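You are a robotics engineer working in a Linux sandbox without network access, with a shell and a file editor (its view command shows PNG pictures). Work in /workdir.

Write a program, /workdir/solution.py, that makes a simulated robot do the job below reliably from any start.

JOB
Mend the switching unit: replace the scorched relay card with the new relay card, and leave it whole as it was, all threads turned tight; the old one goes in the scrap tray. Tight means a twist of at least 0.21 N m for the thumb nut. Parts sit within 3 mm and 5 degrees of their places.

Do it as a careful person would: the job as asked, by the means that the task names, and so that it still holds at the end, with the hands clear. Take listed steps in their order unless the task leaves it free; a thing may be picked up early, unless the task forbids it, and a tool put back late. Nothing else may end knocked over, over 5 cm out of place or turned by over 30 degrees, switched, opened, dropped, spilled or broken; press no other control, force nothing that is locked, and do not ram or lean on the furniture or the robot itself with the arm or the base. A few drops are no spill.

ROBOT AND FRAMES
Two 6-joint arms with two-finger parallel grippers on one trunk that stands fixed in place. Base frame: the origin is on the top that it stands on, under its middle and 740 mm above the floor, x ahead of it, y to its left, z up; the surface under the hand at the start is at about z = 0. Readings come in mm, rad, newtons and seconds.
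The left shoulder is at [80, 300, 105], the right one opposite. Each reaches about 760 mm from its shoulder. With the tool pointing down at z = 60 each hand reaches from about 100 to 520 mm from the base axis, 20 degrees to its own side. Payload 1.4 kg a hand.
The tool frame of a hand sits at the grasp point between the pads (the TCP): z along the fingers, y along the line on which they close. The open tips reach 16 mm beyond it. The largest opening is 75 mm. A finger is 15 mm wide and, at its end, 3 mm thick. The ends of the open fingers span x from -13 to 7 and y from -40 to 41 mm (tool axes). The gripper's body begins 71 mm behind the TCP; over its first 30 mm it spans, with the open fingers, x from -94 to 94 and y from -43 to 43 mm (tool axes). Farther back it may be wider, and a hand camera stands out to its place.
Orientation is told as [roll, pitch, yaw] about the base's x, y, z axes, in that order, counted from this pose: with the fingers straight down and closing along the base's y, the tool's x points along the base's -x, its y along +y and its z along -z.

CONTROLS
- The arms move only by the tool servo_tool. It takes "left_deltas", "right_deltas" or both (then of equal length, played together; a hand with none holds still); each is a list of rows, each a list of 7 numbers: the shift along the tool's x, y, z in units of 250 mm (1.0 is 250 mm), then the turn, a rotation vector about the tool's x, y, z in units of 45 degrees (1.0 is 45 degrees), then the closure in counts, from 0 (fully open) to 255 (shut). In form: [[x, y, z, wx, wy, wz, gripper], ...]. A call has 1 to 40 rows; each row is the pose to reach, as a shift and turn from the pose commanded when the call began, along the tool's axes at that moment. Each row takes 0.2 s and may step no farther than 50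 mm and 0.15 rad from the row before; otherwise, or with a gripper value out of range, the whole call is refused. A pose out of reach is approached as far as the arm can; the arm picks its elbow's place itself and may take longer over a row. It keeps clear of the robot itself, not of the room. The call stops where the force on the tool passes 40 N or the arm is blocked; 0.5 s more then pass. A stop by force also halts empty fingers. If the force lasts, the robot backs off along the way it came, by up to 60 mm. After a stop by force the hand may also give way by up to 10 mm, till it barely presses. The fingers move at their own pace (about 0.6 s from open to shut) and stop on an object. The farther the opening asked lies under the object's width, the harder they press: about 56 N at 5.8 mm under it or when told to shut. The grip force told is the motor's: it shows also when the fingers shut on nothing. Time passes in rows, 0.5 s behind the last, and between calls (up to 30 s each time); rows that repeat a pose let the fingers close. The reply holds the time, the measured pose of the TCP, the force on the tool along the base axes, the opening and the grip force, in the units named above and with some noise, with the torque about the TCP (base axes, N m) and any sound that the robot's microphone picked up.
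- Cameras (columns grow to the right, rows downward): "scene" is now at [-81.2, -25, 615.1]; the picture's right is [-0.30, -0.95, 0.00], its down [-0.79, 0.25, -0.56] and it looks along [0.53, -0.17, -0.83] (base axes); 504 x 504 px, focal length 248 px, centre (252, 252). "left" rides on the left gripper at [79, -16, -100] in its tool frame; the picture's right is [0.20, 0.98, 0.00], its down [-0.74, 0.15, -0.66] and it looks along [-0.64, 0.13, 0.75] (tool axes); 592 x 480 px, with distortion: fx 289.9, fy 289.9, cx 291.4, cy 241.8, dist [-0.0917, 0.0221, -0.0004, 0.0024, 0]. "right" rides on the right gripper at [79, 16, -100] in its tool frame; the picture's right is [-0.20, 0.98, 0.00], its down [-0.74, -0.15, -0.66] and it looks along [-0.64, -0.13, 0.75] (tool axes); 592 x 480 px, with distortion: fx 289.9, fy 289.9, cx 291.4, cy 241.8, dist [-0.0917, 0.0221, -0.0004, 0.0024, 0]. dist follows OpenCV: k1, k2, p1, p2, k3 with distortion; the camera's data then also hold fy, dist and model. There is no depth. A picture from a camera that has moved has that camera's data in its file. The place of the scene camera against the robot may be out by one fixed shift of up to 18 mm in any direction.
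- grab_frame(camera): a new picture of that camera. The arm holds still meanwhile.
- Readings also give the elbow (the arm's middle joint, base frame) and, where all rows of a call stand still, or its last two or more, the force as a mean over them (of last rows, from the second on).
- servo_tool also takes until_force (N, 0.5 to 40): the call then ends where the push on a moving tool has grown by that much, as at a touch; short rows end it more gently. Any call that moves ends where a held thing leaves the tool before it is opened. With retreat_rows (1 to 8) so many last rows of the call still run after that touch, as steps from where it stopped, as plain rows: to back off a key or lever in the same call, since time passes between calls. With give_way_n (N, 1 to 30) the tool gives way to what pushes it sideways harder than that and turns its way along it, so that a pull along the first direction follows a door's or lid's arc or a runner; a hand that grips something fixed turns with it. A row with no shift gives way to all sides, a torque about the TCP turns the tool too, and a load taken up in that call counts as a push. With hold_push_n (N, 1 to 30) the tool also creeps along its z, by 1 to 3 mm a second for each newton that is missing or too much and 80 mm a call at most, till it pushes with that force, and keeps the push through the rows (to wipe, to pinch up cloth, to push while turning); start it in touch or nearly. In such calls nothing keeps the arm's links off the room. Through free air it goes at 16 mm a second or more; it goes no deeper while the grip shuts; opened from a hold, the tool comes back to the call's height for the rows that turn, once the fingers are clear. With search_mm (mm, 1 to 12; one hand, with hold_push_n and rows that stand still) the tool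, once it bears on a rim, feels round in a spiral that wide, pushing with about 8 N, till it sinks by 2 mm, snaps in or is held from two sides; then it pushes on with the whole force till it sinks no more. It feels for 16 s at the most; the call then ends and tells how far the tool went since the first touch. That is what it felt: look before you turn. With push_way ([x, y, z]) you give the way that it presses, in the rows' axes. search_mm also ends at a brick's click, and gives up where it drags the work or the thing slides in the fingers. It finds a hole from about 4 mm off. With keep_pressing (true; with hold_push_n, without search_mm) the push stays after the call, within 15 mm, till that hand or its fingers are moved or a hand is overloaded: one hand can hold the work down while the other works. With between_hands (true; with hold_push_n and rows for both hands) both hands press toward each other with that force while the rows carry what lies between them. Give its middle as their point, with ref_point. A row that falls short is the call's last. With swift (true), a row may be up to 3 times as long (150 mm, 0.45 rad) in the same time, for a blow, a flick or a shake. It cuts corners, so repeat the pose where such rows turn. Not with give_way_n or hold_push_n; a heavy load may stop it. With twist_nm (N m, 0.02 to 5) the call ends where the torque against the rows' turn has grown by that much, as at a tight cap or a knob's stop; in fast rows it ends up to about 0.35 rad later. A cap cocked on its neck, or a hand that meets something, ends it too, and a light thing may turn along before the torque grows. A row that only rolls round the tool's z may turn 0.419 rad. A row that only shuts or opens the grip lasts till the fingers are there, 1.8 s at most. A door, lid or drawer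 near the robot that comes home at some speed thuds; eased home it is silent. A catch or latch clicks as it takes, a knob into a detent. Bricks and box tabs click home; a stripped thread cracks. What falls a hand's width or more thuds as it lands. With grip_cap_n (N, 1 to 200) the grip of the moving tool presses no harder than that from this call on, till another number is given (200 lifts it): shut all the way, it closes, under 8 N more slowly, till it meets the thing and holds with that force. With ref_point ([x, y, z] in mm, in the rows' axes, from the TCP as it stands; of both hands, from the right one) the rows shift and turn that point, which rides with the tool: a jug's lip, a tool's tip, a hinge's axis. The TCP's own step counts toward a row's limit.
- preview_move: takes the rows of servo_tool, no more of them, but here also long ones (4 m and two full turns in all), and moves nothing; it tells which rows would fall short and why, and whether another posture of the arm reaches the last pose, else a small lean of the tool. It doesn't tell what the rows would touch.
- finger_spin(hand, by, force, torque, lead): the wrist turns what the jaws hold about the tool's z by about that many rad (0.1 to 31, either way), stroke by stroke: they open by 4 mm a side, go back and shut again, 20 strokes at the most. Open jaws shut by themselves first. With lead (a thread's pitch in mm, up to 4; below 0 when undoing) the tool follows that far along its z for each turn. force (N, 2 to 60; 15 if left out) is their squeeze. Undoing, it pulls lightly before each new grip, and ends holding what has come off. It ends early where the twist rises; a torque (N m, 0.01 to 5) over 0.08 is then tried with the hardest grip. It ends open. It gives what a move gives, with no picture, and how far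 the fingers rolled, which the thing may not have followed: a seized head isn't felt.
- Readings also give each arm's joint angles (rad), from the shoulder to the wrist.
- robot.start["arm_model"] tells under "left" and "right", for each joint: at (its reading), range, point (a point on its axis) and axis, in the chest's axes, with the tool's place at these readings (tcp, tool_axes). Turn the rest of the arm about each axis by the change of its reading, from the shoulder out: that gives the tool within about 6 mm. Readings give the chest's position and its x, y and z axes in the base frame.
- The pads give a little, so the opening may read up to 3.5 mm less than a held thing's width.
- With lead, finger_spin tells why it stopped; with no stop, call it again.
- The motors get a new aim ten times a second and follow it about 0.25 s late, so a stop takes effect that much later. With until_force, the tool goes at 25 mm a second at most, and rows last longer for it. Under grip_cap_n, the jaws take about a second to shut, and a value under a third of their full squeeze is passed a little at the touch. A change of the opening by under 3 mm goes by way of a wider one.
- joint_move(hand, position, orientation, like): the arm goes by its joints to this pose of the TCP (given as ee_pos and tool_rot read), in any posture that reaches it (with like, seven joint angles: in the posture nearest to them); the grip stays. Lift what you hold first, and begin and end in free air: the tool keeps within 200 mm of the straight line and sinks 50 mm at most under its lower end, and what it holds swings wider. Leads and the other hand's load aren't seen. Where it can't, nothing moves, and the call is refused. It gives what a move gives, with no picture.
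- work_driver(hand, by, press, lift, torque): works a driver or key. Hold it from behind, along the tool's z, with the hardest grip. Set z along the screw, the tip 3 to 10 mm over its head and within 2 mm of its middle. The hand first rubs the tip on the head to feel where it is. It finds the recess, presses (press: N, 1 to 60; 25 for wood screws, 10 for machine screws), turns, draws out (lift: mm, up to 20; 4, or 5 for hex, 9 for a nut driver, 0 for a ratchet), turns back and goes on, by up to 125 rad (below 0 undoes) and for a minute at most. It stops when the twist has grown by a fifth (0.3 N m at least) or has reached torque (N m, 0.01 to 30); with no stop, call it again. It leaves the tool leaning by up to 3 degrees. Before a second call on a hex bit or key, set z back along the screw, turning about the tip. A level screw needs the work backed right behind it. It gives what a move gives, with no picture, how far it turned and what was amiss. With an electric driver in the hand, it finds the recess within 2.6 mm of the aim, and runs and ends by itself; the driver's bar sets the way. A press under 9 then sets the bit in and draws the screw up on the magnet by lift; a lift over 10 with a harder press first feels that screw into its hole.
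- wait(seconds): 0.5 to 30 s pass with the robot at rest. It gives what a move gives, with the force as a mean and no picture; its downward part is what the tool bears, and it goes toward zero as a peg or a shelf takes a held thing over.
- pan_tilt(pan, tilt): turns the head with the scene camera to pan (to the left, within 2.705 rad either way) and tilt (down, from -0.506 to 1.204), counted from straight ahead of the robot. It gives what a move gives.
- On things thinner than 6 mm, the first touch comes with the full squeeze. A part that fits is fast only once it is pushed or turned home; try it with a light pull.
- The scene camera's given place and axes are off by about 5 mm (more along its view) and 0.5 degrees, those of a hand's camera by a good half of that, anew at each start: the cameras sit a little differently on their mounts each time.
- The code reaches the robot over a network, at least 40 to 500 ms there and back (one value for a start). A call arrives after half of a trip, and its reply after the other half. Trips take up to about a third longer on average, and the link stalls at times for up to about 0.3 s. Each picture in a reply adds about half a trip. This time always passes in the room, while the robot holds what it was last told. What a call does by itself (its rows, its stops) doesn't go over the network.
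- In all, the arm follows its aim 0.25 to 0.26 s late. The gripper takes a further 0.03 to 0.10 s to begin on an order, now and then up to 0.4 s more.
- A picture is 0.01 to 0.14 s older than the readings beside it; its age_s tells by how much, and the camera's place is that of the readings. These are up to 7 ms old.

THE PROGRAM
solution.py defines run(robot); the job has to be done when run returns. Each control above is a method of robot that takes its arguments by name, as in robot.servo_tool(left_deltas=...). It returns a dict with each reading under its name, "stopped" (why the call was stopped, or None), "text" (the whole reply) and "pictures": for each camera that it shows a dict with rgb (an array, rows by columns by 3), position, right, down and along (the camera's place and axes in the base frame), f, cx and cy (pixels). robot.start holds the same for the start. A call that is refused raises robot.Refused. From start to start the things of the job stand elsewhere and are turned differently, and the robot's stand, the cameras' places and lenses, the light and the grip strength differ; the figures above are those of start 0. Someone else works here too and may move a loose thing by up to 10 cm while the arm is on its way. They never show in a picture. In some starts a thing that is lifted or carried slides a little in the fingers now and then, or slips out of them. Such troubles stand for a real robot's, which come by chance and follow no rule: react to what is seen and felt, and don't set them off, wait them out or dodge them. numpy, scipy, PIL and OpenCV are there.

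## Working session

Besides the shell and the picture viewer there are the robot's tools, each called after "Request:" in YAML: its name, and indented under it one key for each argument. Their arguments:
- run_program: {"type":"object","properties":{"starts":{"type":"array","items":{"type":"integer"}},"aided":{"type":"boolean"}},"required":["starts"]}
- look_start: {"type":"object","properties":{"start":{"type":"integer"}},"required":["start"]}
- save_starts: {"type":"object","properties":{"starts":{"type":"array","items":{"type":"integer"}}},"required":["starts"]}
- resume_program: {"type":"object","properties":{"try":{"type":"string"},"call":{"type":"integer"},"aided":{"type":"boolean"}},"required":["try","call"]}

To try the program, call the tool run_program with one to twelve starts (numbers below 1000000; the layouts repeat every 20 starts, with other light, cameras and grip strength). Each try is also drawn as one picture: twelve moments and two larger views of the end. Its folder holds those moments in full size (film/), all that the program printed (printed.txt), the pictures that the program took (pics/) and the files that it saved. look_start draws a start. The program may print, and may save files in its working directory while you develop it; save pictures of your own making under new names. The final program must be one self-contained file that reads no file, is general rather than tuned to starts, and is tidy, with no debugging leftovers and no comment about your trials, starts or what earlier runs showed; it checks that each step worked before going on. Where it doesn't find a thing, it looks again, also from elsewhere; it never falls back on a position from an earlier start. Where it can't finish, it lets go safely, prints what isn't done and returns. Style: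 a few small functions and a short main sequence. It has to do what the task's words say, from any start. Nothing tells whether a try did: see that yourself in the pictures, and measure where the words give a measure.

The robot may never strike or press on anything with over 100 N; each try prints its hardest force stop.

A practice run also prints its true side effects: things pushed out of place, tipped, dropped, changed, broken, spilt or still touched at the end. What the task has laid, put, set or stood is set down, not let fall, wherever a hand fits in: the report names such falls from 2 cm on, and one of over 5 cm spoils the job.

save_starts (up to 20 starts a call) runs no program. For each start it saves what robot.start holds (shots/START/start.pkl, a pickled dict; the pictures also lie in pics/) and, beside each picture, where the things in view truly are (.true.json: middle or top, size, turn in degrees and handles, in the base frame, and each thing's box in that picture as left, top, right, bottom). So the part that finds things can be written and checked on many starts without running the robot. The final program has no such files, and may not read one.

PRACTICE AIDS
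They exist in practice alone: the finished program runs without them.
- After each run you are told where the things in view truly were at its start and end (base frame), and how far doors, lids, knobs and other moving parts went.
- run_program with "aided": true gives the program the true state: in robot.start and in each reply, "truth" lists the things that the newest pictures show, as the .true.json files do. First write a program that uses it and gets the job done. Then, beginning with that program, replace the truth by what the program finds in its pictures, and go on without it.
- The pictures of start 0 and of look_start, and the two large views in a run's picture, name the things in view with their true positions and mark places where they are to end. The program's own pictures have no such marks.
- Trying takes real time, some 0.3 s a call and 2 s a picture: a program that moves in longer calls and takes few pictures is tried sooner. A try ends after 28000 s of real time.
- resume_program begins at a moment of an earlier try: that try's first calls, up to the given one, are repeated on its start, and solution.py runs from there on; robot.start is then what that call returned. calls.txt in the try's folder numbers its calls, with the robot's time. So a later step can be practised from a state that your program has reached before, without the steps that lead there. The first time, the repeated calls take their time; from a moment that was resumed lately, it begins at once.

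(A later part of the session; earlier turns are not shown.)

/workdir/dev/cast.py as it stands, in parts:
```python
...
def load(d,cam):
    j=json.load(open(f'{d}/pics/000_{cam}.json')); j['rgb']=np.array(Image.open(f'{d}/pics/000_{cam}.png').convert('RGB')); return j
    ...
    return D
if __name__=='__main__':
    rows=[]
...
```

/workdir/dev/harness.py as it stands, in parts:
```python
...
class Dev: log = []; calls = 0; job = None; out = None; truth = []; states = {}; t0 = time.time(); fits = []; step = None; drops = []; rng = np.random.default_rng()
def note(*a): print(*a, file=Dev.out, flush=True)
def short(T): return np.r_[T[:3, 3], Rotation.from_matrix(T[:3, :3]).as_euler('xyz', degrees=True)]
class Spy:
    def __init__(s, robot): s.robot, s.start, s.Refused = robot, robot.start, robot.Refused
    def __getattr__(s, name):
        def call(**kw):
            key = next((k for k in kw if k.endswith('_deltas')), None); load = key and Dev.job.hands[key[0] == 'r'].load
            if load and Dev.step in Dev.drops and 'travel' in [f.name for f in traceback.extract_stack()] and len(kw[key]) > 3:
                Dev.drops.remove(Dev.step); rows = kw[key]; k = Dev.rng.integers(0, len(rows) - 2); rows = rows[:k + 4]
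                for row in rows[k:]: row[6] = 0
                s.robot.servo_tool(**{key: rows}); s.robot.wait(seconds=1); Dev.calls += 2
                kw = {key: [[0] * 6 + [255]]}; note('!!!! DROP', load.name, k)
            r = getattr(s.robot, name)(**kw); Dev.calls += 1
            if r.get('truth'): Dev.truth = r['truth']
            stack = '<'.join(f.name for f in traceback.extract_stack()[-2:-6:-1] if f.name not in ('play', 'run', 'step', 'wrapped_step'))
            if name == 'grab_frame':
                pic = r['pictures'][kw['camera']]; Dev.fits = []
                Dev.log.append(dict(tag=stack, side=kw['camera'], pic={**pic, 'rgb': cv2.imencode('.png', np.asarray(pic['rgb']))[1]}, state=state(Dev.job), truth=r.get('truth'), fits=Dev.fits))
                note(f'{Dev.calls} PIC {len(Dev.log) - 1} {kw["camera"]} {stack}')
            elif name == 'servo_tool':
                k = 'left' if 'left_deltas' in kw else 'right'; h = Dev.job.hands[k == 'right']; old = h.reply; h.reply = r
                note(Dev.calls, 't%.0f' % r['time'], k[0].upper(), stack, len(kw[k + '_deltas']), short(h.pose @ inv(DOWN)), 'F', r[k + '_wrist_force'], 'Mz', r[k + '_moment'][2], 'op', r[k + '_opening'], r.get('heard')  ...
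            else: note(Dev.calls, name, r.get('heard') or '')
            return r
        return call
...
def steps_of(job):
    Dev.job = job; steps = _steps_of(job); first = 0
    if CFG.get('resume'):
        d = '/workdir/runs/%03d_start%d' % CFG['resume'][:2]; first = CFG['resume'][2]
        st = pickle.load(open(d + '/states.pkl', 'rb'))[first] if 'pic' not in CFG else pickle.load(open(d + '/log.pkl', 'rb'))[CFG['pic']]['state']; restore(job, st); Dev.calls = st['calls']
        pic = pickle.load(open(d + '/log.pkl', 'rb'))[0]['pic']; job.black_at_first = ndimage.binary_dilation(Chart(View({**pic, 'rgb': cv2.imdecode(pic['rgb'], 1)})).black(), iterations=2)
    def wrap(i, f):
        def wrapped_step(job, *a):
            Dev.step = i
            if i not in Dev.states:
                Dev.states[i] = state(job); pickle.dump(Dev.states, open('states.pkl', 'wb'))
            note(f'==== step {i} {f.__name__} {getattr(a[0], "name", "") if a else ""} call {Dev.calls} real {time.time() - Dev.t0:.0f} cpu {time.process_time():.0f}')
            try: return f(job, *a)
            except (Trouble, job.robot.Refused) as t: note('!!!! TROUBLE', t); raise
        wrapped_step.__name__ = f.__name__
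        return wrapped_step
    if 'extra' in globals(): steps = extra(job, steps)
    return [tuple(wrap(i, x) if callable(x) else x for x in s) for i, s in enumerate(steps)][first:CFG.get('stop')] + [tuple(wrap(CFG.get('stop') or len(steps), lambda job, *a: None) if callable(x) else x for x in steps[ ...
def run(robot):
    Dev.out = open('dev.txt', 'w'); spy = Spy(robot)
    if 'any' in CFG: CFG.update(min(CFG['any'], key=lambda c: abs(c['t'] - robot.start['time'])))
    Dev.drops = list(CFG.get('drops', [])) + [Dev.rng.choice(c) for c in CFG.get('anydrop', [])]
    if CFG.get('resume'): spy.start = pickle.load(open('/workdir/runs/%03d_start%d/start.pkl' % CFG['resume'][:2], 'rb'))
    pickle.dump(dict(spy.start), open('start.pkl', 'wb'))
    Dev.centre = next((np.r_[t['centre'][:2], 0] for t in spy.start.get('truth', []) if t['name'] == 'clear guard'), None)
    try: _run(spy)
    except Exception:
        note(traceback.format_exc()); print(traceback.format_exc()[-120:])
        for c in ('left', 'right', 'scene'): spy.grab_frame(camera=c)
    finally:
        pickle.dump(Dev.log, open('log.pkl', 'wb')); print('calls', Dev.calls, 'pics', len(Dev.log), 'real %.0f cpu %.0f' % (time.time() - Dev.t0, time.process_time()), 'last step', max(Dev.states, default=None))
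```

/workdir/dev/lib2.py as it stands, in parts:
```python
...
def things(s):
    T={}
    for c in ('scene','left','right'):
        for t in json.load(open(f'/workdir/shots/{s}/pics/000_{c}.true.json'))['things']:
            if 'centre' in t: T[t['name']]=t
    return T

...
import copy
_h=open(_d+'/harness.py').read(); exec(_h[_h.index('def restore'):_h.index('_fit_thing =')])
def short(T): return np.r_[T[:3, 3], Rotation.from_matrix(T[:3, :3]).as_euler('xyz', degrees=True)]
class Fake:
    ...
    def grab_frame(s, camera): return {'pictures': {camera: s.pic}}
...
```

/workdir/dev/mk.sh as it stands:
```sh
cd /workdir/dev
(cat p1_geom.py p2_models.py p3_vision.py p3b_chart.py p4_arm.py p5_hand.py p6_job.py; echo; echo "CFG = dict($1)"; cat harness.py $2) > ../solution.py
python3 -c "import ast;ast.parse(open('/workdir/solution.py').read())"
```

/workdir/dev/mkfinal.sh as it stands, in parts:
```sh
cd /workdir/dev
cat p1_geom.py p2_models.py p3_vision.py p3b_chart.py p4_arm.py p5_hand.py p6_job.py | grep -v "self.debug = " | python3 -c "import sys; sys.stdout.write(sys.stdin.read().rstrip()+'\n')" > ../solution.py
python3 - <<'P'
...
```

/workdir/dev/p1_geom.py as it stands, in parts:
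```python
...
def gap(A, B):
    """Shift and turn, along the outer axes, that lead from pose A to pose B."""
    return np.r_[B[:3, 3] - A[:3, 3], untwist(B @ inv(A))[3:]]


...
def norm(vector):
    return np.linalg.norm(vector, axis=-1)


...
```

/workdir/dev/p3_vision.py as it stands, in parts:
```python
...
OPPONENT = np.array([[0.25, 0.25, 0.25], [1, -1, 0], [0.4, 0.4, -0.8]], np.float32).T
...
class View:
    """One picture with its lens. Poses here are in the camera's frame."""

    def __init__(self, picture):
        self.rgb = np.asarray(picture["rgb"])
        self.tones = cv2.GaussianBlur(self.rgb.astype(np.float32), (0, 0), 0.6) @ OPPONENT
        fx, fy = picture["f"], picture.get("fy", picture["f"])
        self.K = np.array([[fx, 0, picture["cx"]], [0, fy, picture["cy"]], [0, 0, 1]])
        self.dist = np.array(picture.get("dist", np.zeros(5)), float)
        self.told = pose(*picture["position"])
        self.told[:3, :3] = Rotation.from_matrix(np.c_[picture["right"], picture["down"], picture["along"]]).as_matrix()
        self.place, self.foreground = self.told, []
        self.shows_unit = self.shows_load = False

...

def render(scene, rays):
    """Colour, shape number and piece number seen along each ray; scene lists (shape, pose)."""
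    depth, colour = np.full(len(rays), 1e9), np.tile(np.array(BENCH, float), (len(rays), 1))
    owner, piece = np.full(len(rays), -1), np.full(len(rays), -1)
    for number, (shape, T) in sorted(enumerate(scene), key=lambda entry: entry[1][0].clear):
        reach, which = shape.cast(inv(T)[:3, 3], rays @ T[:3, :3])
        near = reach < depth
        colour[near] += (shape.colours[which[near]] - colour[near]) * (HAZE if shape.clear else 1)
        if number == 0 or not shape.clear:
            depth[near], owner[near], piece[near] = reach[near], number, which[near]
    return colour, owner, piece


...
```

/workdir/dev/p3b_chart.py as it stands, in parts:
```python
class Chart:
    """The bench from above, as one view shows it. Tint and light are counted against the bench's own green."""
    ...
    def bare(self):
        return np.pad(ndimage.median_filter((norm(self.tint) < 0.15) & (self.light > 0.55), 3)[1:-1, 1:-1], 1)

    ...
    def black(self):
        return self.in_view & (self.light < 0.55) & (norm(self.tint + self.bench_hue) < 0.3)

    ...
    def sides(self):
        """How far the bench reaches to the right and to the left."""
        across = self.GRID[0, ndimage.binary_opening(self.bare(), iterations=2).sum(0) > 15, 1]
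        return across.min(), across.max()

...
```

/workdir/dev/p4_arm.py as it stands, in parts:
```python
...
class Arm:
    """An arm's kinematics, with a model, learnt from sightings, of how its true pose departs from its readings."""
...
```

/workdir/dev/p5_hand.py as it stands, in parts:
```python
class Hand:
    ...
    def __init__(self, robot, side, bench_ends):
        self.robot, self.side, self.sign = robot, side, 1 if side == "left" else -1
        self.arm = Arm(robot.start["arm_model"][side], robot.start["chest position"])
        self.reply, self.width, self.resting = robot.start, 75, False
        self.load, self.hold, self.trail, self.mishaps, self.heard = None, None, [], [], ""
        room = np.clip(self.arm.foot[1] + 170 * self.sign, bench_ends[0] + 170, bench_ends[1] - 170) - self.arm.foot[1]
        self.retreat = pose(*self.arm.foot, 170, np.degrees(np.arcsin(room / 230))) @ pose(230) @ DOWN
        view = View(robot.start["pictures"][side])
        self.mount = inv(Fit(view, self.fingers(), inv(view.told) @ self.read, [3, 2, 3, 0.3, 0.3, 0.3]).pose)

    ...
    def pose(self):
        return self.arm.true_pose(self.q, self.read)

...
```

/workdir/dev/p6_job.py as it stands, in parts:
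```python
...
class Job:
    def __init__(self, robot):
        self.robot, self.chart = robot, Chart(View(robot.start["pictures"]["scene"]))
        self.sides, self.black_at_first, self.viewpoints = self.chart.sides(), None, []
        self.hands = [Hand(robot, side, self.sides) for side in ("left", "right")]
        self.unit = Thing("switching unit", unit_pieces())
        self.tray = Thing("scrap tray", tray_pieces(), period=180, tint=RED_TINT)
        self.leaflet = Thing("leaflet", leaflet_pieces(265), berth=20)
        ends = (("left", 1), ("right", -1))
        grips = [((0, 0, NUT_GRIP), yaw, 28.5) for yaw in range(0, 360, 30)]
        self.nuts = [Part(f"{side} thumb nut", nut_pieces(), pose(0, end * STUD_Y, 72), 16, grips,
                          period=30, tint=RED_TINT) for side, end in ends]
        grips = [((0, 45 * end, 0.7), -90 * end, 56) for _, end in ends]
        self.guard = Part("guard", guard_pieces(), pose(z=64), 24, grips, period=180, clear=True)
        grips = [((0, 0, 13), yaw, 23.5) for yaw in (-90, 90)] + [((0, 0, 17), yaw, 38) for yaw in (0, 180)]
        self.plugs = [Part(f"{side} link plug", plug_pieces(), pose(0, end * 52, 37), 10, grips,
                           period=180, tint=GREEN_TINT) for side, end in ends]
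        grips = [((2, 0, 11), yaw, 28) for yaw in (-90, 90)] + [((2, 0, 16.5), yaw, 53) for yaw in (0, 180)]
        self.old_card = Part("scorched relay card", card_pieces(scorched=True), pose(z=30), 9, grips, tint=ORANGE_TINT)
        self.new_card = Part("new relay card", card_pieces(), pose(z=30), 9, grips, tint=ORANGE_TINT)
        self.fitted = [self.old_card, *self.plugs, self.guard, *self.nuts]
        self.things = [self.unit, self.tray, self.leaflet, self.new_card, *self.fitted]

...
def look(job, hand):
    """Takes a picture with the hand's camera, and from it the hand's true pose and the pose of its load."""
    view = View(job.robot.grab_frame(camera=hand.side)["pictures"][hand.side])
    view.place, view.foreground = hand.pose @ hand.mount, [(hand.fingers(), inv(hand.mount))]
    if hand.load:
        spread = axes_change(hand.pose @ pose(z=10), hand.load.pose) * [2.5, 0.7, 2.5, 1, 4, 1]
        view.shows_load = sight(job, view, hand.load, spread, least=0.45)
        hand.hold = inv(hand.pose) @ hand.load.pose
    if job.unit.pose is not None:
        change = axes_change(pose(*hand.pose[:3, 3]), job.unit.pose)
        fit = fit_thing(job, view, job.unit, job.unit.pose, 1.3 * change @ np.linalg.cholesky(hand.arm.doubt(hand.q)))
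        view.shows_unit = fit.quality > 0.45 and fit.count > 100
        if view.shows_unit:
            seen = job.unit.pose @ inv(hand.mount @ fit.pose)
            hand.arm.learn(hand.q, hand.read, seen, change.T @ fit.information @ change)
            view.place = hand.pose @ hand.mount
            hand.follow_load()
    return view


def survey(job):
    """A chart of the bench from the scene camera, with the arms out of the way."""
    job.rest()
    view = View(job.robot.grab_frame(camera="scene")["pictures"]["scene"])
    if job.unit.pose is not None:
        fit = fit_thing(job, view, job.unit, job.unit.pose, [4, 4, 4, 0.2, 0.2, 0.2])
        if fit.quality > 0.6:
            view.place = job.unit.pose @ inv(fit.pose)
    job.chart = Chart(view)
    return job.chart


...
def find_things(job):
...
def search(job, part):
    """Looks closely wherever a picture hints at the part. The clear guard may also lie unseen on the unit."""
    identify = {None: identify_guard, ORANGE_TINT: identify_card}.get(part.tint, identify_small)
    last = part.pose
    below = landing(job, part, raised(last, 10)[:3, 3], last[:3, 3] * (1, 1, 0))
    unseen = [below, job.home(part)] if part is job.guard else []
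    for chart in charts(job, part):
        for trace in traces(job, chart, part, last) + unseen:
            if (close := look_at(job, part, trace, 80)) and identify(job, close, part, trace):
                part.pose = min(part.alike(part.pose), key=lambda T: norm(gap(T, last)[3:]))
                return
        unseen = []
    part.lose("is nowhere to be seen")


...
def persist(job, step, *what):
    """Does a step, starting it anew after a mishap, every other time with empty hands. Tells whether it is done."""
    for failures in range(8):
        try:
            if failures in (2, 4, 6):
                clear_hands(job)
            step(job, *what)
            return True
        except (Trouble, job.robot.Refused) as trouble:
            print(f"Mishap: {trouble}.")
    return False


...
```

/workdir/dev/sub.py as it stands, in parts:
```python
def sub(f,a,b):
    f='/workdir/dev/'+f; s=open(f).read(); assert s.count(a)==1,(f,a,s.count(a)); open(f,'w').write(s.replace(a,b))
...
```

```bash
cd /workdir/dev; cat > e15.py <<'P'
from sub import *
sub('p3_vision.py','''    def __init__(self, picture):
        self.rgb = np.asarray(picture["rgb"])
        self.tones = cv2.GaussianBlur(self.rgb.astype(np.float32), (0, 0), 0.6) @ OPPONENT
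''','''    def __init__(self, picture, gains):
        self.rgb = np.asarray(picture["rgb"], np.float32) * gains
        self.tones = cv2.GaussianBlur(self.rgb, (0, 0), 0.6) @ OPPONENT
''')
sub('p3_vision.py','''def render(scene, rays):''','''class Camera:
    """A camera with its colour cast and dimness undone, going by the bench: the greenest large area that it sees."""
    BALANCED_BENCH = np.array([108, 134, 109], np.float32)

    def __init__(self, robot, name):
        colours = cv2.blur(np.asarray(robot.start["pictures"][name]["rgb"], np.float32), (5, 5)).reshape(-1, 3) + 1
        colours = colours[colours[:, 1] > 0.4 * np.percentile(colours[:, 1], 80)]
        hue = np.log(colours[:, ::2] / colours[:, 1:2])
        greenest = np.median(hue[np.argsort(hue.sum(1))[:len(hue) // 10]], axis=0)
        gains = self.BALANCED_BENCH / np.median(colours[norm(hue - greenest) < 0.1], axis=0)
        self.robot, self.name, self.gains = robot, name, gains / min(1, gains.mean())

    def view(self, reply):
        return View(reply["pictures"][self.name], self.gains)

    def grab(self):
        return self.view(self.robot.grab_frame(camera=self.name))


def render(scene, rays):''')
sub('p5_hand.py','''        view = View(robot.start["pictures"][side])
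''','''        view = self.camera.view(robot.start)
''')
sub('p5_hand.py','''        self.arm = Arm(robot.start["arm_model"][side], robot.start["chest position"])
''','''        self.arm, self.camera = Arm(robot.start["arm_model"][side], robot.start["chest position"]), Camera(robot, side)
''')
sub('p6_job.py','''        self.robot, self.chart = robot, Chart(View(robot.start["pictures"]["scene"]))
''','''        self.robot, self.camera = robot, Camera(robot, "scene")
        self.chart = Chart(self.camera.view(robot.start))
''')
sub('p6_job.py','''View(job.robot.grab_frame(camera=hand.side)["pictures"][hand.side])''','hand.camera.grab()')
sub('p6_job.py','''View(job.robot.grab_frame(camera="scene")["pictures"]["scene"])''','job.camera.grab()')
sub('p3b_chart.py','''"""How far the bench reaches to the right and to the left."""''','''"""How far the bench reaches to the right and to the left, which is at least as far as the arms' feet."""''')
sub('p3b_chart.py','return across.min(), across.max()','return across.min(initial=-340), across.max(initial=340)')
sub('p6_job.py','except (Trouble, job.robot.Refused) as trouble:','except (Trouble, ValueError, job.robot.Refused) as trouble:')
f='harness.py'
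sub(f,"cv2.imdecode(pic['rgb'], 1)})).black()","cv2.imdecode(pic['rgb'], 1)}, job.camera.gains)).black()")
sub(f,"except (Trouble, job.robot.Refused) as t: note('!!!! TROUBLE', t); raise","except (Trouble, job.robot.Refused) as t: note('!!!! TROUBLE', t); raise\n            except ValueError: note('!!!! ERROR', traceback.format_exc()); raise")
sub(f,"            if r.get('truth'): Dev.truth = r['truth']\n","            if r.get('truth'): Dev.truth = r['truth']\n            spoil(r)\n")
sub(f,"class Spy:","""LOOKS = dict(orange=(1.3, .86, .67), blue=(.67, .9, 1.35), dark=(.45,) * 3, bright=(1.8,) * 3); Dev.looks = {}
def spoil(r):
    for c, p in (r.get('pictures') or {}).items():
        if c in Dev.looks: p['rgb'] = (np.asarray(p['rgb']) * np.array(LOOKS[Dev.looks[c]]) + Dev.rng.normal(0, .7, np.shape(p['rgb']))).clip(0, 255).astype(np.uint8)
class Spy:""")
sub(f,"    pickle.dump(dict(spy.start), open('start.pkl', 'wb'))\n","    if CFG.get('looks'): Dev.looks = {c: str(Dev.rng.choice(CFG['looks'])) for c in ('scene', 'left', 'right')}; print(*Dev.looks.values()); spoil(spy.start)\n    pickle.dump(dict(spy.start), open('start.pkl', 'wb'))\n")
P
python3 e15.py && sh mkfinal.sh && cat > t49.py <<'P'
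from lib2 import *
from multiprocessing import Pool
LOOKS = dict(plain=(1,1,1), orange=(1.3, .86, .67), blue=(.67, .9, 1.35), dark=(.45,) * 3, bright=(1.8,) * 3)
class R:
    Refused=KeyError
    def __init__(s,n,look):
        s.start=pickle.load(open(f'/workdir/shots/{n}/start.pkl','rb'))
        for p in s.start['pictures'].values(): p['rgb']=(np.asarray(p['rgb'])*np.array(LOOKS[look])).clip(0,255).astype(np.uint8)
    def pan_tilt(s,**k): pass
def charts(job,thing): yield job.chart
def one(a):
    n,look=a; job=Job(R(n,look)); T=things(n)
    try: find_things(job); msg=''
    except Trouble as t: msg=str(t)
    e=[norm(t.pose[:2,3]-T[k]['centre'][:2]) if t.pose is not None and k in T else -1 for t,k in ((job.unit,'clear guard'),(job.tray,'scrap tray'),(job.new_card,'relay card'))]
    return n,look,job.sides,np.round(e),job.leaflet.pose is not None,int(job.chart.bare().sum()/100),msg,[h.mount for h in job.hands]
if __name__=='__main__':
    ns=eval(sys.argv[1])
    res=Pool(2).map(one,[(n,l) for n in ns for l in (LOOKS if n!=240 else ['plain'])])
    for r in res:
        if r[1]=='plain': base=r; print(*r[:7]); continue
        dm=max(norm(gap(a,b)) for a,b in zip(r[7],base[7]))
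        if np.abs(np.subtract(r[2],base[2])).max()>9 or np.abs(r[3]-base[3]).max()>5 or r[4]!=base[4] or abs(r[5]/base[5]-1)>.1 or dm>.5: print('    ',*r[:7],'mount %.2f'%dm)
P
time python3 t49.py "[240]+list(range(1000,1020))"
```

```text
once: ['run']
1536 lines; longest 120 ; over 120: 0 ; longest fn [(19, 'screw_on'), (20, '__init__'), (20, 'solve'), (22, '__init__')]multiprocessing.pool.RemoteTraceback: 
"""
Traceback (most recent call last):
  File "/workdir/dev/t49.py", line 13, in one
    try: find_things(job); msg=''
         ~~~~~~~~~~~^^^^^
  File "/workdir/dev/p6_job.py", line 211, in find_things
    find(job, job.unit, Shape(closed))
    ~~~~^^^^^^^^^^^^^^^^^^^^^^^^^^^^^^
  File "/workdir/dev/p6_job.py", line 201, in find
    if not any(locate(job, chart, thing, shape or thing.shape) for chart in charts(job, thing)):
           ~~~^^^^^^^^^^^^^^^^^^^^^^^^^^^^^^^^^^^^^^^^^^^^^^^^^^^^^^^^^^^^^^^^^^^^^^^^^^^^^^^^^
  File "/workdir/dev/p6_job.py", line 201, in <genexpr>
    if not any(locate(job, chart, thing, shape or thing.shape) for chart in charts(job, thing)):
                                                                            ~~~~~~^^^^^^^^^^^^
  File "/workdir/dev/p6_job.py", line 178, in charts
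    yield survey(job)
          ~~~~~~^^^^^
  File "/workdir/dev/p6_job.py", line 147, in survey
    job.rest()
    ~~~~~~~~^^
  File "/workdir/dev/p6_job.py", line 97, in rest
    hand.rest()
    ~~~~~~~~~^^
  File "/workdir/dev/p5_hand.py", line 121, in rest
    self.pass_through(self.aloft(self.pose), self.retreat)
    ~~~~~~~~~~~~~~~~~^^^^^^^^^^^^^^^^^^^^^^^^^^^^^^^^^^^^^
  File "/workdir/dev/p5_hand.py", line 92, in pass_through
    if self.move(*targets, pace=pace) or norm(gap(self.pose, targets[-1])[:3]) > 25:
       ~~~~~~~~~^^^^^^^^^^^^^^^^^^^^^
  File "/workdir/dev/p5_hand.py", line 79, in move
    return self.play(self.trail[1:], **options)
           ~~~~~~~~~^^^^^^^^^^^^^^^^^^^^^^^^^^^
  File "/workdir/dev/p5_hand.py", line 60, in play
    self.reply = self.robot.servo_tool(**{f"{self.side}_deltas": deltas}, **options)
                 ^^^^^^^^^^^^^^^^^^^^^
AttributeError: 'R' object has no attribute 'servo_tool'
"""

The above exception was the direct cause of the following exception:

Traceback (most recent call last):
  File "/workdir/dev/t49.py", line 19, in <module>
    res=Pool(2).map(one,[(n,l) for n in ns for l in (LOOKS if n!=240 else ['plain'])])
AttributeError: 'R' object has no attribute 'servo_tool'

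real	0m2.082s
user	0m3.549s
sys	0m0.148s
```

```bash
cd /workdir/dev; sed -i 's/^def one(a):/import lib2; lib2.charts=charts\ndef one(a):/' t49.py; time python3 t49.py "[240]+list(range(1000,1020))"
```

```text
Still running in the background as job /tmp/bash_jobs.1000/629313c818e7 (pid 14440).
```

```bash
ps aux --sort=-%cpu | head -5 | cut -c1-150; cat /tmp/bash_jobs.1000/629313c818e7/stdout
```

```text
USER       PID %CPU %MEM    VSZ   RSS TTY      STAT START   TIME COMMAND
root         1  0.6  0.3  67776 14640 ?        S<Ll Dec22   4:52 /process_api --firecracker-init --addr 0.0.0.0:2024 --max-ws-buffer-size 32768 --bloc
root      2499  0.6  0.0      0     0 ?        I    Dec22   4:26 [kdamond.0]
```

```bash
cd /workdir/dev; cp ../solution.py final_v5.py; sh mk.sh "looks=['orange','blue','dark','bright','bright']"; sleep 100; cat /tmp/bash_jobs.1000/629313c818e7/stdout
```

```text
240 plain (-630, 447) [ 5. 26.  7.] True 392 
1000 plain (-633, 456) [ 6. 37. 12.] True 414 
1001 plain (-519, 552) [12. 12. 11.] True 443 
1002 plain (-486, 600) [13. 16. 10.] True 460 
     1002 bright (-657, 654) [13. 14.  3.] True 622  mount 0.57
1003 plain (-477, 603) [ 9.  7. 11.] True 442 
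1004 plain (-633, 462) [16. -1. -1.] True 409 the scrap tray is nowhere to be seen
     1004 bright (-630, 462) [16. -1. -1.] True 368 the scrap tray is nowhere to be seen mount 0.30
1005 plain (-630, 450) [ 4. 38.  3.] True 382 
1006 plain (-492, 603) [ 4. 11.  3.] True 467 
1007 plain (-426, 654) [22. 20. 73.] True 445 
     1007 bright (-423, 654) [ 22.  20. 199.] True 443  mount 0.13
1008 plain (-423, 654) [13.  9. 18.] True 441 
1009 plain (-516, 570) [13.  9. 21.] True 417 
1010 plain (-471, 615) [17. 14. 20.] True 475 
1011 plain (-627, 456) [13. 14. 15.] True 409 
     1011 bright (-627, 456) [13. 14. 16.] True 361  mount 0.13
1012 plain (-582, 483) [ 9. 10. 14.] True 442 
1013 plain (-525, 555) [12.  9. 12.] True 455 
1014 plain (-468, 624) [20. 14. 26.] True 419 
1015 plain (-486, 600) [23. 21. 31.] True 458 
1016 plain (-537, 552) [ 6. 10.  3.] True 466 
1017 plain (-570, 513) [15. 14. 14.] True 467 
1018 plain (-585, 495) [13. 12. 12.] True 427 
     1018 bright (-585, 495) [12. 12. 12.] True 419  mount 3.42
1019 plain (-573, 507) [11.  8. 13.] True 414 
     1019 bright (-573, 507) [11.  8. 13.] True 365  mount 0.14
```

Request:
run_program:
  starts: [1000,1001,1003,1004,1005,1007,1008,1011,1012,1014,1015,1019]
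  aided: true

```text
start 1000: the program ran to its end; ended at 955 s after 568 calls; force stops 0; side effects: none; picture: runs/062_start1000/film.png
truly, at the start (base frame, mm): relay card middle [286.0, 124.0, 18.0], turned 172.0 degrees; clear guard middle [238.0, -92.0, 68.0], turned -90.0 degrees; link plug middle [238.0, -40.0, 50.0], turned -90.0 degrees; thumb nut middle [238.0, 6.0, 79.0], turned -90.0 degrees; link plug middle [238.0, -144.0, 50.0], turned -90.0 degrees; thumb nut middle [238.0, -190.0, 79.0], turned -90.0 degrees; scorched relay card middle [238.0, -92.0, 41.0], turned -90.0 degrees; scrap tray top [285.0, -374.0, 4.0], turned -117.0 degrees; scrap tray middle [285.0, -374.0, 15.0], turned -117.0 degrees; leaflet middle [494.0, -28.0, 133.0], turned -83.0 degrees
truly, at the end (base frame, mm): relay card middle [238.0, -92.0, 41.0], turned -90.0 degrees; clear guard middle [238.0, -92.0, 67.0], turned -90.0 degrees; link plug middle [238.0, -40.0, 50.0], turned -90.0 degrees; thumb nut middle [238.0, 6.0, 79.0], turned 4.0 degrees; link plug middle [238.0, -144.0, 50.0], turned -90.0 degrees; thumb nut middle [238.0, -190.0, 79.0], turned -19.0 degrees; scorched relay card middle [284.0, -374.0, 15.0], turned -118.0 degrees; scrap tray top [285.0, -374.0, 4.0], turned -117.0 degrees; scrap tray middle [285.0, -374.0, 15.0], turned -117.0 degrees; leaflet middle [494.0, -28.0, 133.0], turned -83.0 degrees
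blue orange bright
The switching unit is mended.
calls 568 pics 107 real 645 cpu 62 last step 16

start 1001: the program ran to its end; ended at 960 s after 541 calls; force stops 0; side effects: none; picture: runs/062_start1001/film.png
truly, at the start (base frame, mm): relay card middle [403.0, 280.0, 17.0], turned -56.0 degrees; clear guard middle [338.0, 8.0, 68.0], turned -90.0 degrees; link plug middle [338.0, 60.0, 50.0], turned -90.0 degrees; thumb nut middle [338.0, 106.0, 79.0], turned -90.0 degrees; link plug middle [338.0, -44.0, 50.0], turned -90.0 degrees; thumb nut middle [338.0, -90.0, 79.0], turned -90.0 degrees; scorched relay card middle [338.0, 8.0, 41.0], turned -90.0 degrees; scrap tray top [200.0, -209.0, 4.0], turned -98.0 degrees; scrap tray middle [200.0, -209.0, 15.0], turned -98.0 degrees; leaflet middle [577.0, -123.0, 133.0], turned -97.0 degrees
truly, at the end (base frame, mm): relay card middle [338.0, 8.0, 41.0], turned -90.0 degrees; clear guard middle [338.0, 8.0, 67.0], turned -90.0 degrees; link plug middle [338.0, 60.0, 50.0], turned -90.0 degrees; thumb nut middle [338.0, 106.0, 79.0], turned 13.0 degrees; link plug middle [338.0, -44.0, 50.0], turned -90.0 degrees; thumb nut middle [338.0, -90.0, 79.0], turned -111.0 degrees; scorched relay card middle [200.0, -209.0, 15.0], turned -98.0 degrees; scrap tray top [200.0, -209.0, 4.0], turned -98.0 degrees; scrap tray middle [200.0, -209.0, 15.0], turned -98.0 degrees; leaflet middle [577.0, -123.0, 133.0], turned -97.0 degrees
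orange dark bright
The switching unit is mended.
calls 541 pics 104 real 641 cpu 54 last step 16

start 1003: the program ran to its end; ended at 948 s after 558 calls; force stops 0; side effects: none; picture: runs/062_start1003/film.png
truly, at the start (base frame, mm): relay card middle [271.0, 212.0, 13.0], turned 8.0 degrees; clear guard middle [338.0, 58.0, 68.0], turned -90.0 degrees; link plug middle [338.0, 110.0, 50.0], turned -90.0 degrees; thumb nut middle [338.0, 156.0, 79.0], turned -90.0 degrees; link plug middle [338.0, 6.0, 50.0], turned -90.0 degrees; thumb nut middle [338.0, -40.0, 79.0], turned -90.0 degrees; scorched relay card middle [338.0, 58.0, 41.0], turned -90.0 degrees; scrap tray top [247.0, -194.0, 4.0], turned -95.0 degrees; scrap tray middle [247.0, -194.0, 15.0], turned -95.0 degrees; leaflet middle [568.0, 3.0, 133.0], turned -75.0 degrees
truly, at the end (base frame, mm): relay card middle [338.0, 58.0, 41.0], turned -90.0 degrees; clear guard middle [338.0, 57.0, 67.0], turned -90.0 degrees; link plug middle [338.0, 110.0, 50.0], turned -90.0 degrees; thumb nut middle [338.0, 156.0, 79.0], turned 39.0 degrees; link plug middle [338.0, 6.0, 50.0], turned -90.0 degrees; thumb nut middle [338.0, -40.0, 79.0], turned 176.0 degrees; scorched relay card middle [247.0, -197.0, 15.0], turned -96.0 degrees; scrap tray top [247.0, -194.0, 4.0], turned -95.0 degrees; scrap tray middle [247.0, -194.0, 15.0], turned -95.0 degrees; leaflet middle [568.0, 3.0, 133.0], turned -75.0 degrees
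bright orange bright
Mishap: the guard slipped out of the fingers.
Mishap: the left hand was held up on its way.
The switching unit is mended.
calls 558 pics 111 real 647 cpu 59 last step 16

start 1004: the program ran to its end; ended at 1022 s after 563 calls; force stops 0; side effects: none; picture: runs/062_start1004/film.png
truly, at the start (base frame, mm): relay card middle [296.0, 238.0, 13.0], turned 103.0 degrees; clear guard middle [238.0, -92.0, 68.0], turned -90.0 degrees; link plug middle [238.0, -40.0, 50.0], turned -90.0 degrees; thumb nut middle [238.0, 6.0, 79.0], turned -90.0 degrees; link plug middle [238.0, -144.0, 50.0], turned -90.0 degrees; thumb nut middle [238.0, -190.0, 79.0], turned -90.0 degrees; scorched relay card middle [238.0, -92.0, 41.0], turned -90.0 degrees; scrap tray middle [191.0, -411.0, 15.0], turned -92.0 degrees; leaflet middle [448.0, -72.0, 133.0], turned -100.0 degrees
truly, at the end (base frame, mm): relay card middle [238.0, -92.0, 41.0], turned -90.0 degrees; clear guard middle [238.0, -92.0, 67.0], turned -90.0 degrees; link plug middle [238.0, -40.0, 50.0], turned -90.0 degrees; thumb nut middle [238.0, 6.0, 79.0], turned 1.0 degrees; link plug middle [238.0, -144.0, 50.0], turned -90.0 degrees; thumb nut middle [238.0, -190.0, 79.0], turned -168.0 degrees; scorched relay card middle [196.0, -411.0, 15.0], turned -92.0 degrees; scrap tray top [191.0, -411.0, 4.0], turned -92.0 degrees; scrap tray middle [191.0, -411.0, 15.0], turned -92.0 degrees; leaflet middle [448.0, -72.0, 133.0], turned -100.0 degrees
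orange dark bright
Mishap: the guard is no longer where it was.
The switching unit is mended.
calls 563 pics 109 real 671 cpu 65 last step 16

start 1005: the program ran to its end; ended at 994 s after 566 calls; force stops 0; side effects: none; picture: runs/062_start1005/film.png
truly, at the start (base frame, mm): relay card middle [145.0, 167.0, 13.0], turned 139.0 degrees; clear guard middle [238.0, -92.0, 68.0], turned -90.0 degrees; link plug middle [238.0, -40.0, 50.0], turned -90.0 degrees; thumb nut middle [238.0, 6.0, 79.0], turned -90.0 degrees; link plug middle [238.0, -144.0, 50.0], turned -90.0 degrees; thumb nut middle [238.0, -190.0, 79.0], turned -90.0 degrees; scorched relay card middle [238.0, -92.0, 41.0], turned -90.0 degrees; scrap tray top [269.0, -361.0, 4.0], turned -115.0 degrees; scrap tray middle [269.0, -361.0, 15.0], turned -115.0 degrees; leaflet middle [467.0, 32.0, 133.0], turned -82.0 degrees
truly, at the end (base frame, mm): relay card middle [238.0, -92.0, 41.0], turned -90.0 degrees; clear guard middle [238.0, -92.0, 67.0], turned -90.0 degrees; link plug middle [238.0, -40.0, 50.0], turned -90.0 degrees; thumb nut middle [238.0, 6.0, 79.0], turned 41.0 degrees; link plug middle [238.0, -144.0, 50.0], turned -90.0 degrees; thumb nut middle [238.0, -190.0, 79.0], turned 6.0 degrees; scorched relay card middle [269.0, -362.0, 15.0], turned -115.0 degrees; scrap tray top [269.0, -361.0, 4.0], turned -115.0 degrees; scrap tray middle [269.0, -361.0, 15.0], turned -115.0 degrees; leaflet middle [467.0, 32.0, 133.0], turned -82.0 degrees
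blue dark blue
The switching unit is mended.
calls 566 pics 114 real 756 cpu 109 last step 16

start 1007: the program ran to its end; ended at 895 s after 537 calls; force stops 0; side effects: none; picture: runs/062_start1007/film.png
truly, at the start (base frame, mm): relay card middle [299.0, 432.0, 17.0], turned -144.0 degrees; clear guard middle [338.0, 108.0, 68.0], turned -90.0 degrees; link plug middle [338.0, 160.0, 50.0], turned -90.0 degrees; thumb nut middle [338.0, 206.0, 79.0], turned -90.0 degrees; link plug middle [338.0, 56.0, 50.0], turned -90.0 degrees; thumb nut middle [338.0, 10.0, 79.0], turned -90.0 degrees; scorched relay card middle [338.0, 108.0, 41.0], turned -90.0 degrees; scrap tray top [332.0, -217.0, 4.0], turned -97.0 degrees; scrap tray middle [332.0, -217.0, 15.0], turned -97.0 degrees; leaflet middle [545.0, 100.0, 133.0], turned -85.0 degrees
truly, at the end (base frame, mm): relay card middle [338.0, 107.0, 41.0], turned -90.0 degrees; clear guard middle [338.0, 108.0, 67.0], turned -90.0 degrees; link plug middle [338.0, 160.0, 50.0], turned -90.0 degrees; thumb nut middle [338.0, 206.0, 79.0], turned 26.0 degrees; link plug middle [338.0, 56.0, 50.0], turned -90.0 degrees; thumb nut middle [338.0, 10.0, 79.0], turned -2.0 degrees; scorched relay card middle [331.0, -218.0, 15.0], turned -97.0 degrees; scrap tray top [332.0, -217.0, 4.0], turned -97.0 degrees; scrap tray middle [332.0, -217.0, 15.0], turned -97.0 degrees
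bright dark bright
The switching unit is mended.
calls 537 pics 105 real 635 cpu 59 last step 16

start 1008: the program ran to its end; ended at 905 s after 544 calls; force stops 0; side effects: none; picture: runs/062_start1008/film.png
truly, at the start (base frame, mm): relay card middle [264.0, 292.0, 13.0], turned -165.0 degrees; clear guard middle [338.0, 108.0, 68.0], turned -90.0 degrees; link plug middle [338.0, 160.0, 50.0], turned -90.0 degrees; thumb nut middle [338.0, 206.0, 79.0], turned -90.0 degrees; link plug middle [338.0, 56.0, 50.0], turned -90.0 degrees; thumb nut middle [338.0, 10.0, 79.0], turned -90.0 degrees; scorched relay card middle [338.0, 108.0, 41.0], turned -90.0 degrees; scrap tray top [265.0, -210.0, 4.0], turned -86.0 degrees; scrap tray middle [265.0, -210.0, 15.0], turned -86.0 degrees; leaflet middle [572.0, 53.0, 133.0], turned -94.0 degrees
truly, at the end (base frame, mm): relay card middle [338.0, 108.0, 41.0], turned -90.0 degrees; clear guard middle [338.0, 109.0, 67.0], turned -90.0 degrees; link plug middle [338.0, 160.0, 50.0], turned -90.0 degrees; thumb nut middle [338.0, 206.0, 79.0], turned 25.0 degrees; link plug middle [338.0, 56.0, 50.0], turned -90.0 degrees; thumb nut middle [338.0, 10.0, 79.0], turned -4.0 degrees; scorched relay card middle [264.0, -213.0, 15.0], turned -86.0 degrees; scrap tray top [265.0, -210.0, 4.0], turned -86.0 degrees; scrap tray middle [265.0, -210.0, 15.0], turned -86.0 degrees; leaflet middle [572.0, 53.0, 133.0], turned -94.0 degrees
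dark orange dark
The switching unit is mended.
calls 544 pics 104 real 620 cpu 55 last step 16

start 1011: the program ran to its end; ended at 1095 s after 619 calls; force stops 0; side effects: none; picture: runs/062_start1011/film.png
truly, at the start (base frame, mm): relay card middle [206.0, 112.0, 18.0], turned -163.0 degrees; clear guard middle [238.0, -92.0, 68.0], turned -90.0 degrees; link plug middle [238.0, -40.0, 50.0], turned -90.0 degrees; thumb nut middle [238.0, 6.0, 79.0], turned -90.0 degrees; link plug middle [238.0, -144.0, 50.0], turned -90.0 degrees; thumb nut middle [238.0, -190.0, 79.0], turned -90.0 degrees; scorched relay card middle [238.0, -92.0, 41.0], turned -90.0 degrees; scrap tray top [309.0, -384.0, 4.0], turned -71.0 degrees; scrap tray middle [309.0, -384.0, 15.0], turned -71.0 degrees; leaflet middle [476.0, -29.0, 133.0], turned -75.0 degrees
truly, at the end (base frame, mm): relay card middle [238.0, -92.0, 41.0], turned -90.0 degrees; clear guard middle [238.0, -91.0, 67.0], turned -90.0 degrees; link plug middle [238.0, -40.0, 50.0], turned -90.0 degrees; thumb nut middle [238.0, 6.0, 79.0], turned -2.0 degrees; link plug middle [238.0, -144.0, 50.0], turned -90.0 degrees; thumb nut middle [238.0, -190.0, 79.0], turned 10.0 degrees; scorched relay card middle [307.0, -384.0, 15.0], turned 108.0 degrees; scrap tray top [309.0, -384.0, 4.0], turned -71.0 degrees; scrap tray middle [309.0, -384.0, 15.0], turned -71.0 degrees; leaflet middle [476.0, -29.0, 133.0], turned -75.0 degrees
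dark dark orange
Mishap: the left link plug is no longer where it was.
The switching unit is mended.
calls 619 pics 123 real 782 cpu 113 last step 16

start 1012: the program ran to its end; ended at 966 s after 592 calls; force stops 0; side effects: none; picture: runs/062_start1012/film.png
truly, at the start (base frame, mm): relay card middle [330.0, 309.0, 17.0], turned 151.0 degrees; clear guard middle [338.0, -42.0, 68.0], turned -90.0 degrees; link plug middle [338.0, 10.0, 50.0], turned -90.0 degrees; thumb nut middle [338.0, 56.0, 79.0], turned -90.0 degrees; link plug middle [338.0, -94.0, 50.0], turned -90.0 degrees; thumb nut middle [338.0, -140.0, 79.0], turned -90.0 degrees; scorched relay card middle [338.0, -42.0, 41.0], turned -90.0 degrees; scrap tray top [259.0, -326.0, 4.0], turned -73.0 degrees; scrap tray middle [259.0, -326.0, 15.0], turned -73.0 degrees; leaflet middle [574.0, -87.0, 133.0], turned -87.0 degrees
truly, at the end (base frame, mm): relay card middle [338.0, -42.0, 41.0], turned -90.0 degrees; clear guard middle [339.0, -42.0, 67.0], turned -90.0 degrees; link plug middle [338.0, 10.0, 50.0], turned -90.0 degrees; thumb nut middle [338.0, 56.0, 79.0], turned 27.0 degrees; link plug middle [338.0, -94.0, 50.0], turned -90.0 degrees; thumb nut middle [338.0, -140.0, 79.0], turned 12.0 degrees; scorched relay card middle [259.0, -328.0, 15.0], turned -73.0 degrees; scrap tray top [259.0, -326.0, 4.0], turned -73.0 degrees; scrap tray middle [259.0, -326.0, 15.0], turned -73.0 degrees
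bright bright bright
The switching unit is mended.
calls 592 pics 116 real 659 cpu 69 last step 16

start 1014: the program ran to its end; ended at 955 s after 581 calls; force stops 1, the hardest at 42 N; side effects: none; picture: runs/062_start1014/film.png
truly, at the start (base frame, mm): relay card middle [350.0, 271.0, 17.0], turned -9.0 degrees; clear guard middle [288.0, 58.0, 68.0], turned -90.0 degrees; link plug middle [288.0, 110.0, 50.0], turned -90.0 degrees; thumb nut middle [288.0, 156.0, 79.0], turned -90.0 degrees; link plug middle [288.0, 6.0, 50.0], turned -90.0 degrees; thumb nut middle [288.0, -40.0, 79.0], turned -90.0 degrees; scorched relay card middle [288.0, 58.0, 41.0], turned -90.0 degrees; scrap tray top [220.0, -243.0, 4.0], turned -95.0 degrees; scrap tray middle [220.0, -243.0, 15.0], turned -95.0 degrees; leaflet middle [509.0, -3.0, 133.0], turned -89.0 degrees
truly, at the end (base frame, mm): relay card middle [288.0, 58.0, 41.0], turned -90.0 degrees; clear guard middle [288.0, 57.0, 67.0], turned -90.0 degrees; link plug middle [288.0, 110.0, 50.0], turned -90.0 degrees; thumb nut middle [288.0, 156.0, 79.0], turned 9.0 degrees; link plug middle [288.0, 6.0, 50.0], turned -90.0 degrees; thumb nut middle [288.0, -40.0, 79.0], turned -4.0 degrees; scorched relay card middle [213.0, -242.0, 15.0], turned -95.0 degrees; scrap tray top [220.0, -243.0, 4.0], turned -95.0 degrees; scrap tray middle [220.0, -243.0, 15.0], turned -95.0 degrees; leaflet middle [509.0, -3.0, 133.0], turned -89.0 degrees
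orange bright dark
Mishap: the left hand was held up on its way.
The switching unit is mended.
calls 581 pics 116 real 656 cpu 60 last step 16

start 1015: the program ran to its end; ended at 532 s after 299 calls; force stops 0; side effects: none; picture: runs/062_start1015/film.png
truly, at the start (base frame, mm): relay card middle [392.0, 357.0, 18.0], turned -166.0 degrees; clear guard middle [338.0, 58.0, 68.0], turned -90.0 degrees; link plug middle [338.0, 110.0, 50.0], turned -90.0 degrees; thumb nut middle [338.0, 156.0, 79.0], turned -90.0 degrees; link plug middle [338.0, 6.0, 50.0], turned -90.0 degrees; thumb nut middle [338.0, -40.0, 79.0], turned -90.0 degrees; scorched relay card middle [338.0, 58.0, 41.0], turned -90.0 degrees; scrap tray top [211.0, -208.0, 4.0], turned -93.0 degrees; scrap tray middle [211.0, -208.0, 15.0], turned -93.0 degrees; leaflet middle [571.0, 67.0, 133.0], turned -73.0 degrees
truly, at the end (base frame, mm): relay card middle [338.0, 57.0, 41.0], turned -90.0 degrees; clear guard middle [222.0, 60.0, 4.0], turned -90.0 degrees; link plug middle [186.0, 284.0, 13.0], turned -89.0 degrees; thumb nut middle [231.0, 229.0, 8.0], turned 36.0 degrees; link plug middle [415.0, -120.0, 13.0], turned -90.0 degrees; thumb nut middle [343.0, -120.0, 8.0], turned -53.0 degrees; scorched relay card middle [213.0, -209.0, 15.0], turned -94.0 degrees; scrap tray top [211.0, -208.0, 4.0], turned -93.0 degrees; scrap tray middle [211.0, -208.0, 15.0], turned -93.0 degrees
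orange orange blue
Mishap: there is no safe way to move the left link plug.
Mishap: there is no safe way to move the left link plug.
Mishap: there is no safe way to move the left link plug.
Mishap: there is no safe way to move the left link plug.
Mishap: there is no safe way to move the left link plug.
Mishap: there is no safe way to move the left link plug.
Mishap: there is no safe way to move the left link plug.
Mishap: there is no safe way to move the left link plug.
Not done: putting in the left link plug; putting in the right link plug; putting in the guard; screwing on the left thumb nut; screwing on the right thumb nut; finding the unit, the tray and the new card
calls 299 pics 61 real 527 cpu 116 last step 11

start 1019: the program ran to its end; ended at 896 s after 579 calls; force stops 0; side effects: none; picture: runs/062_start1019/film.png
truly, at the start (base frame, mm): relay card middle [363.0, 238.0, 13.0], turned -179.0 degrees; clear guard middle [288.0, -42.0, 68.0], turned -90.0 degrees; link plug middle [288.0, 10.0, 50.0], turned -90.0 degrees; thumb nut middle [288.0, 56.0, 79.0], turned -90.0 degrees; link plug middle [288.0, -94.0, 50.0], turned -90.0 degrees; thumb nut middle [288.0, -140.0, 79.0], turned -90.0 degrees; scorched relay card middle [288.0, -42.0, 41.0], turned -90.0 degrees; scrap tray top [389.0, -363.0, 4.0], turned -94.0 degrees; scrap tray middle [389.0, -363.0, 15.0], turned -94.0 degrees; leaflet middle [519.0, -34.0, 133.0], turned -98.0 degrees
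truly, at the end (base frame, mm): relay card middle [288.0, -41.0, 41.0], turned -90.0 degrees; clear guard middle [288.0, -43.0, 67.0], turned -90.0 degrees; link plug middle [288.0, 10.0, 50.0], turned -90.0 degrees; thumb nut middle [288.0, 56.0, 79.0], turned 30.0 degrees; link plug middle [288.0, -94.0, 50.0], turned -90.0 degrees; thumb nut middle [288.0, -140.0, 79.0], turned 11.0 degrees; scorched relay card middle [388.0, -364.0, 15.0], turned -94.0 degrees; scrap tray top [389.0, -363.0, 4.0], turned -94.0 degrees; scrap tray middle [389.0, -363.0, 15.0], turned -94.0 degrees; leaflet middle [519.0, -34.0, 133.0], turned -98.0 degrees
dark bright dark
The switching unit is mended.
calls 579 pics 116 real 625 cpu 57 last step 16
```

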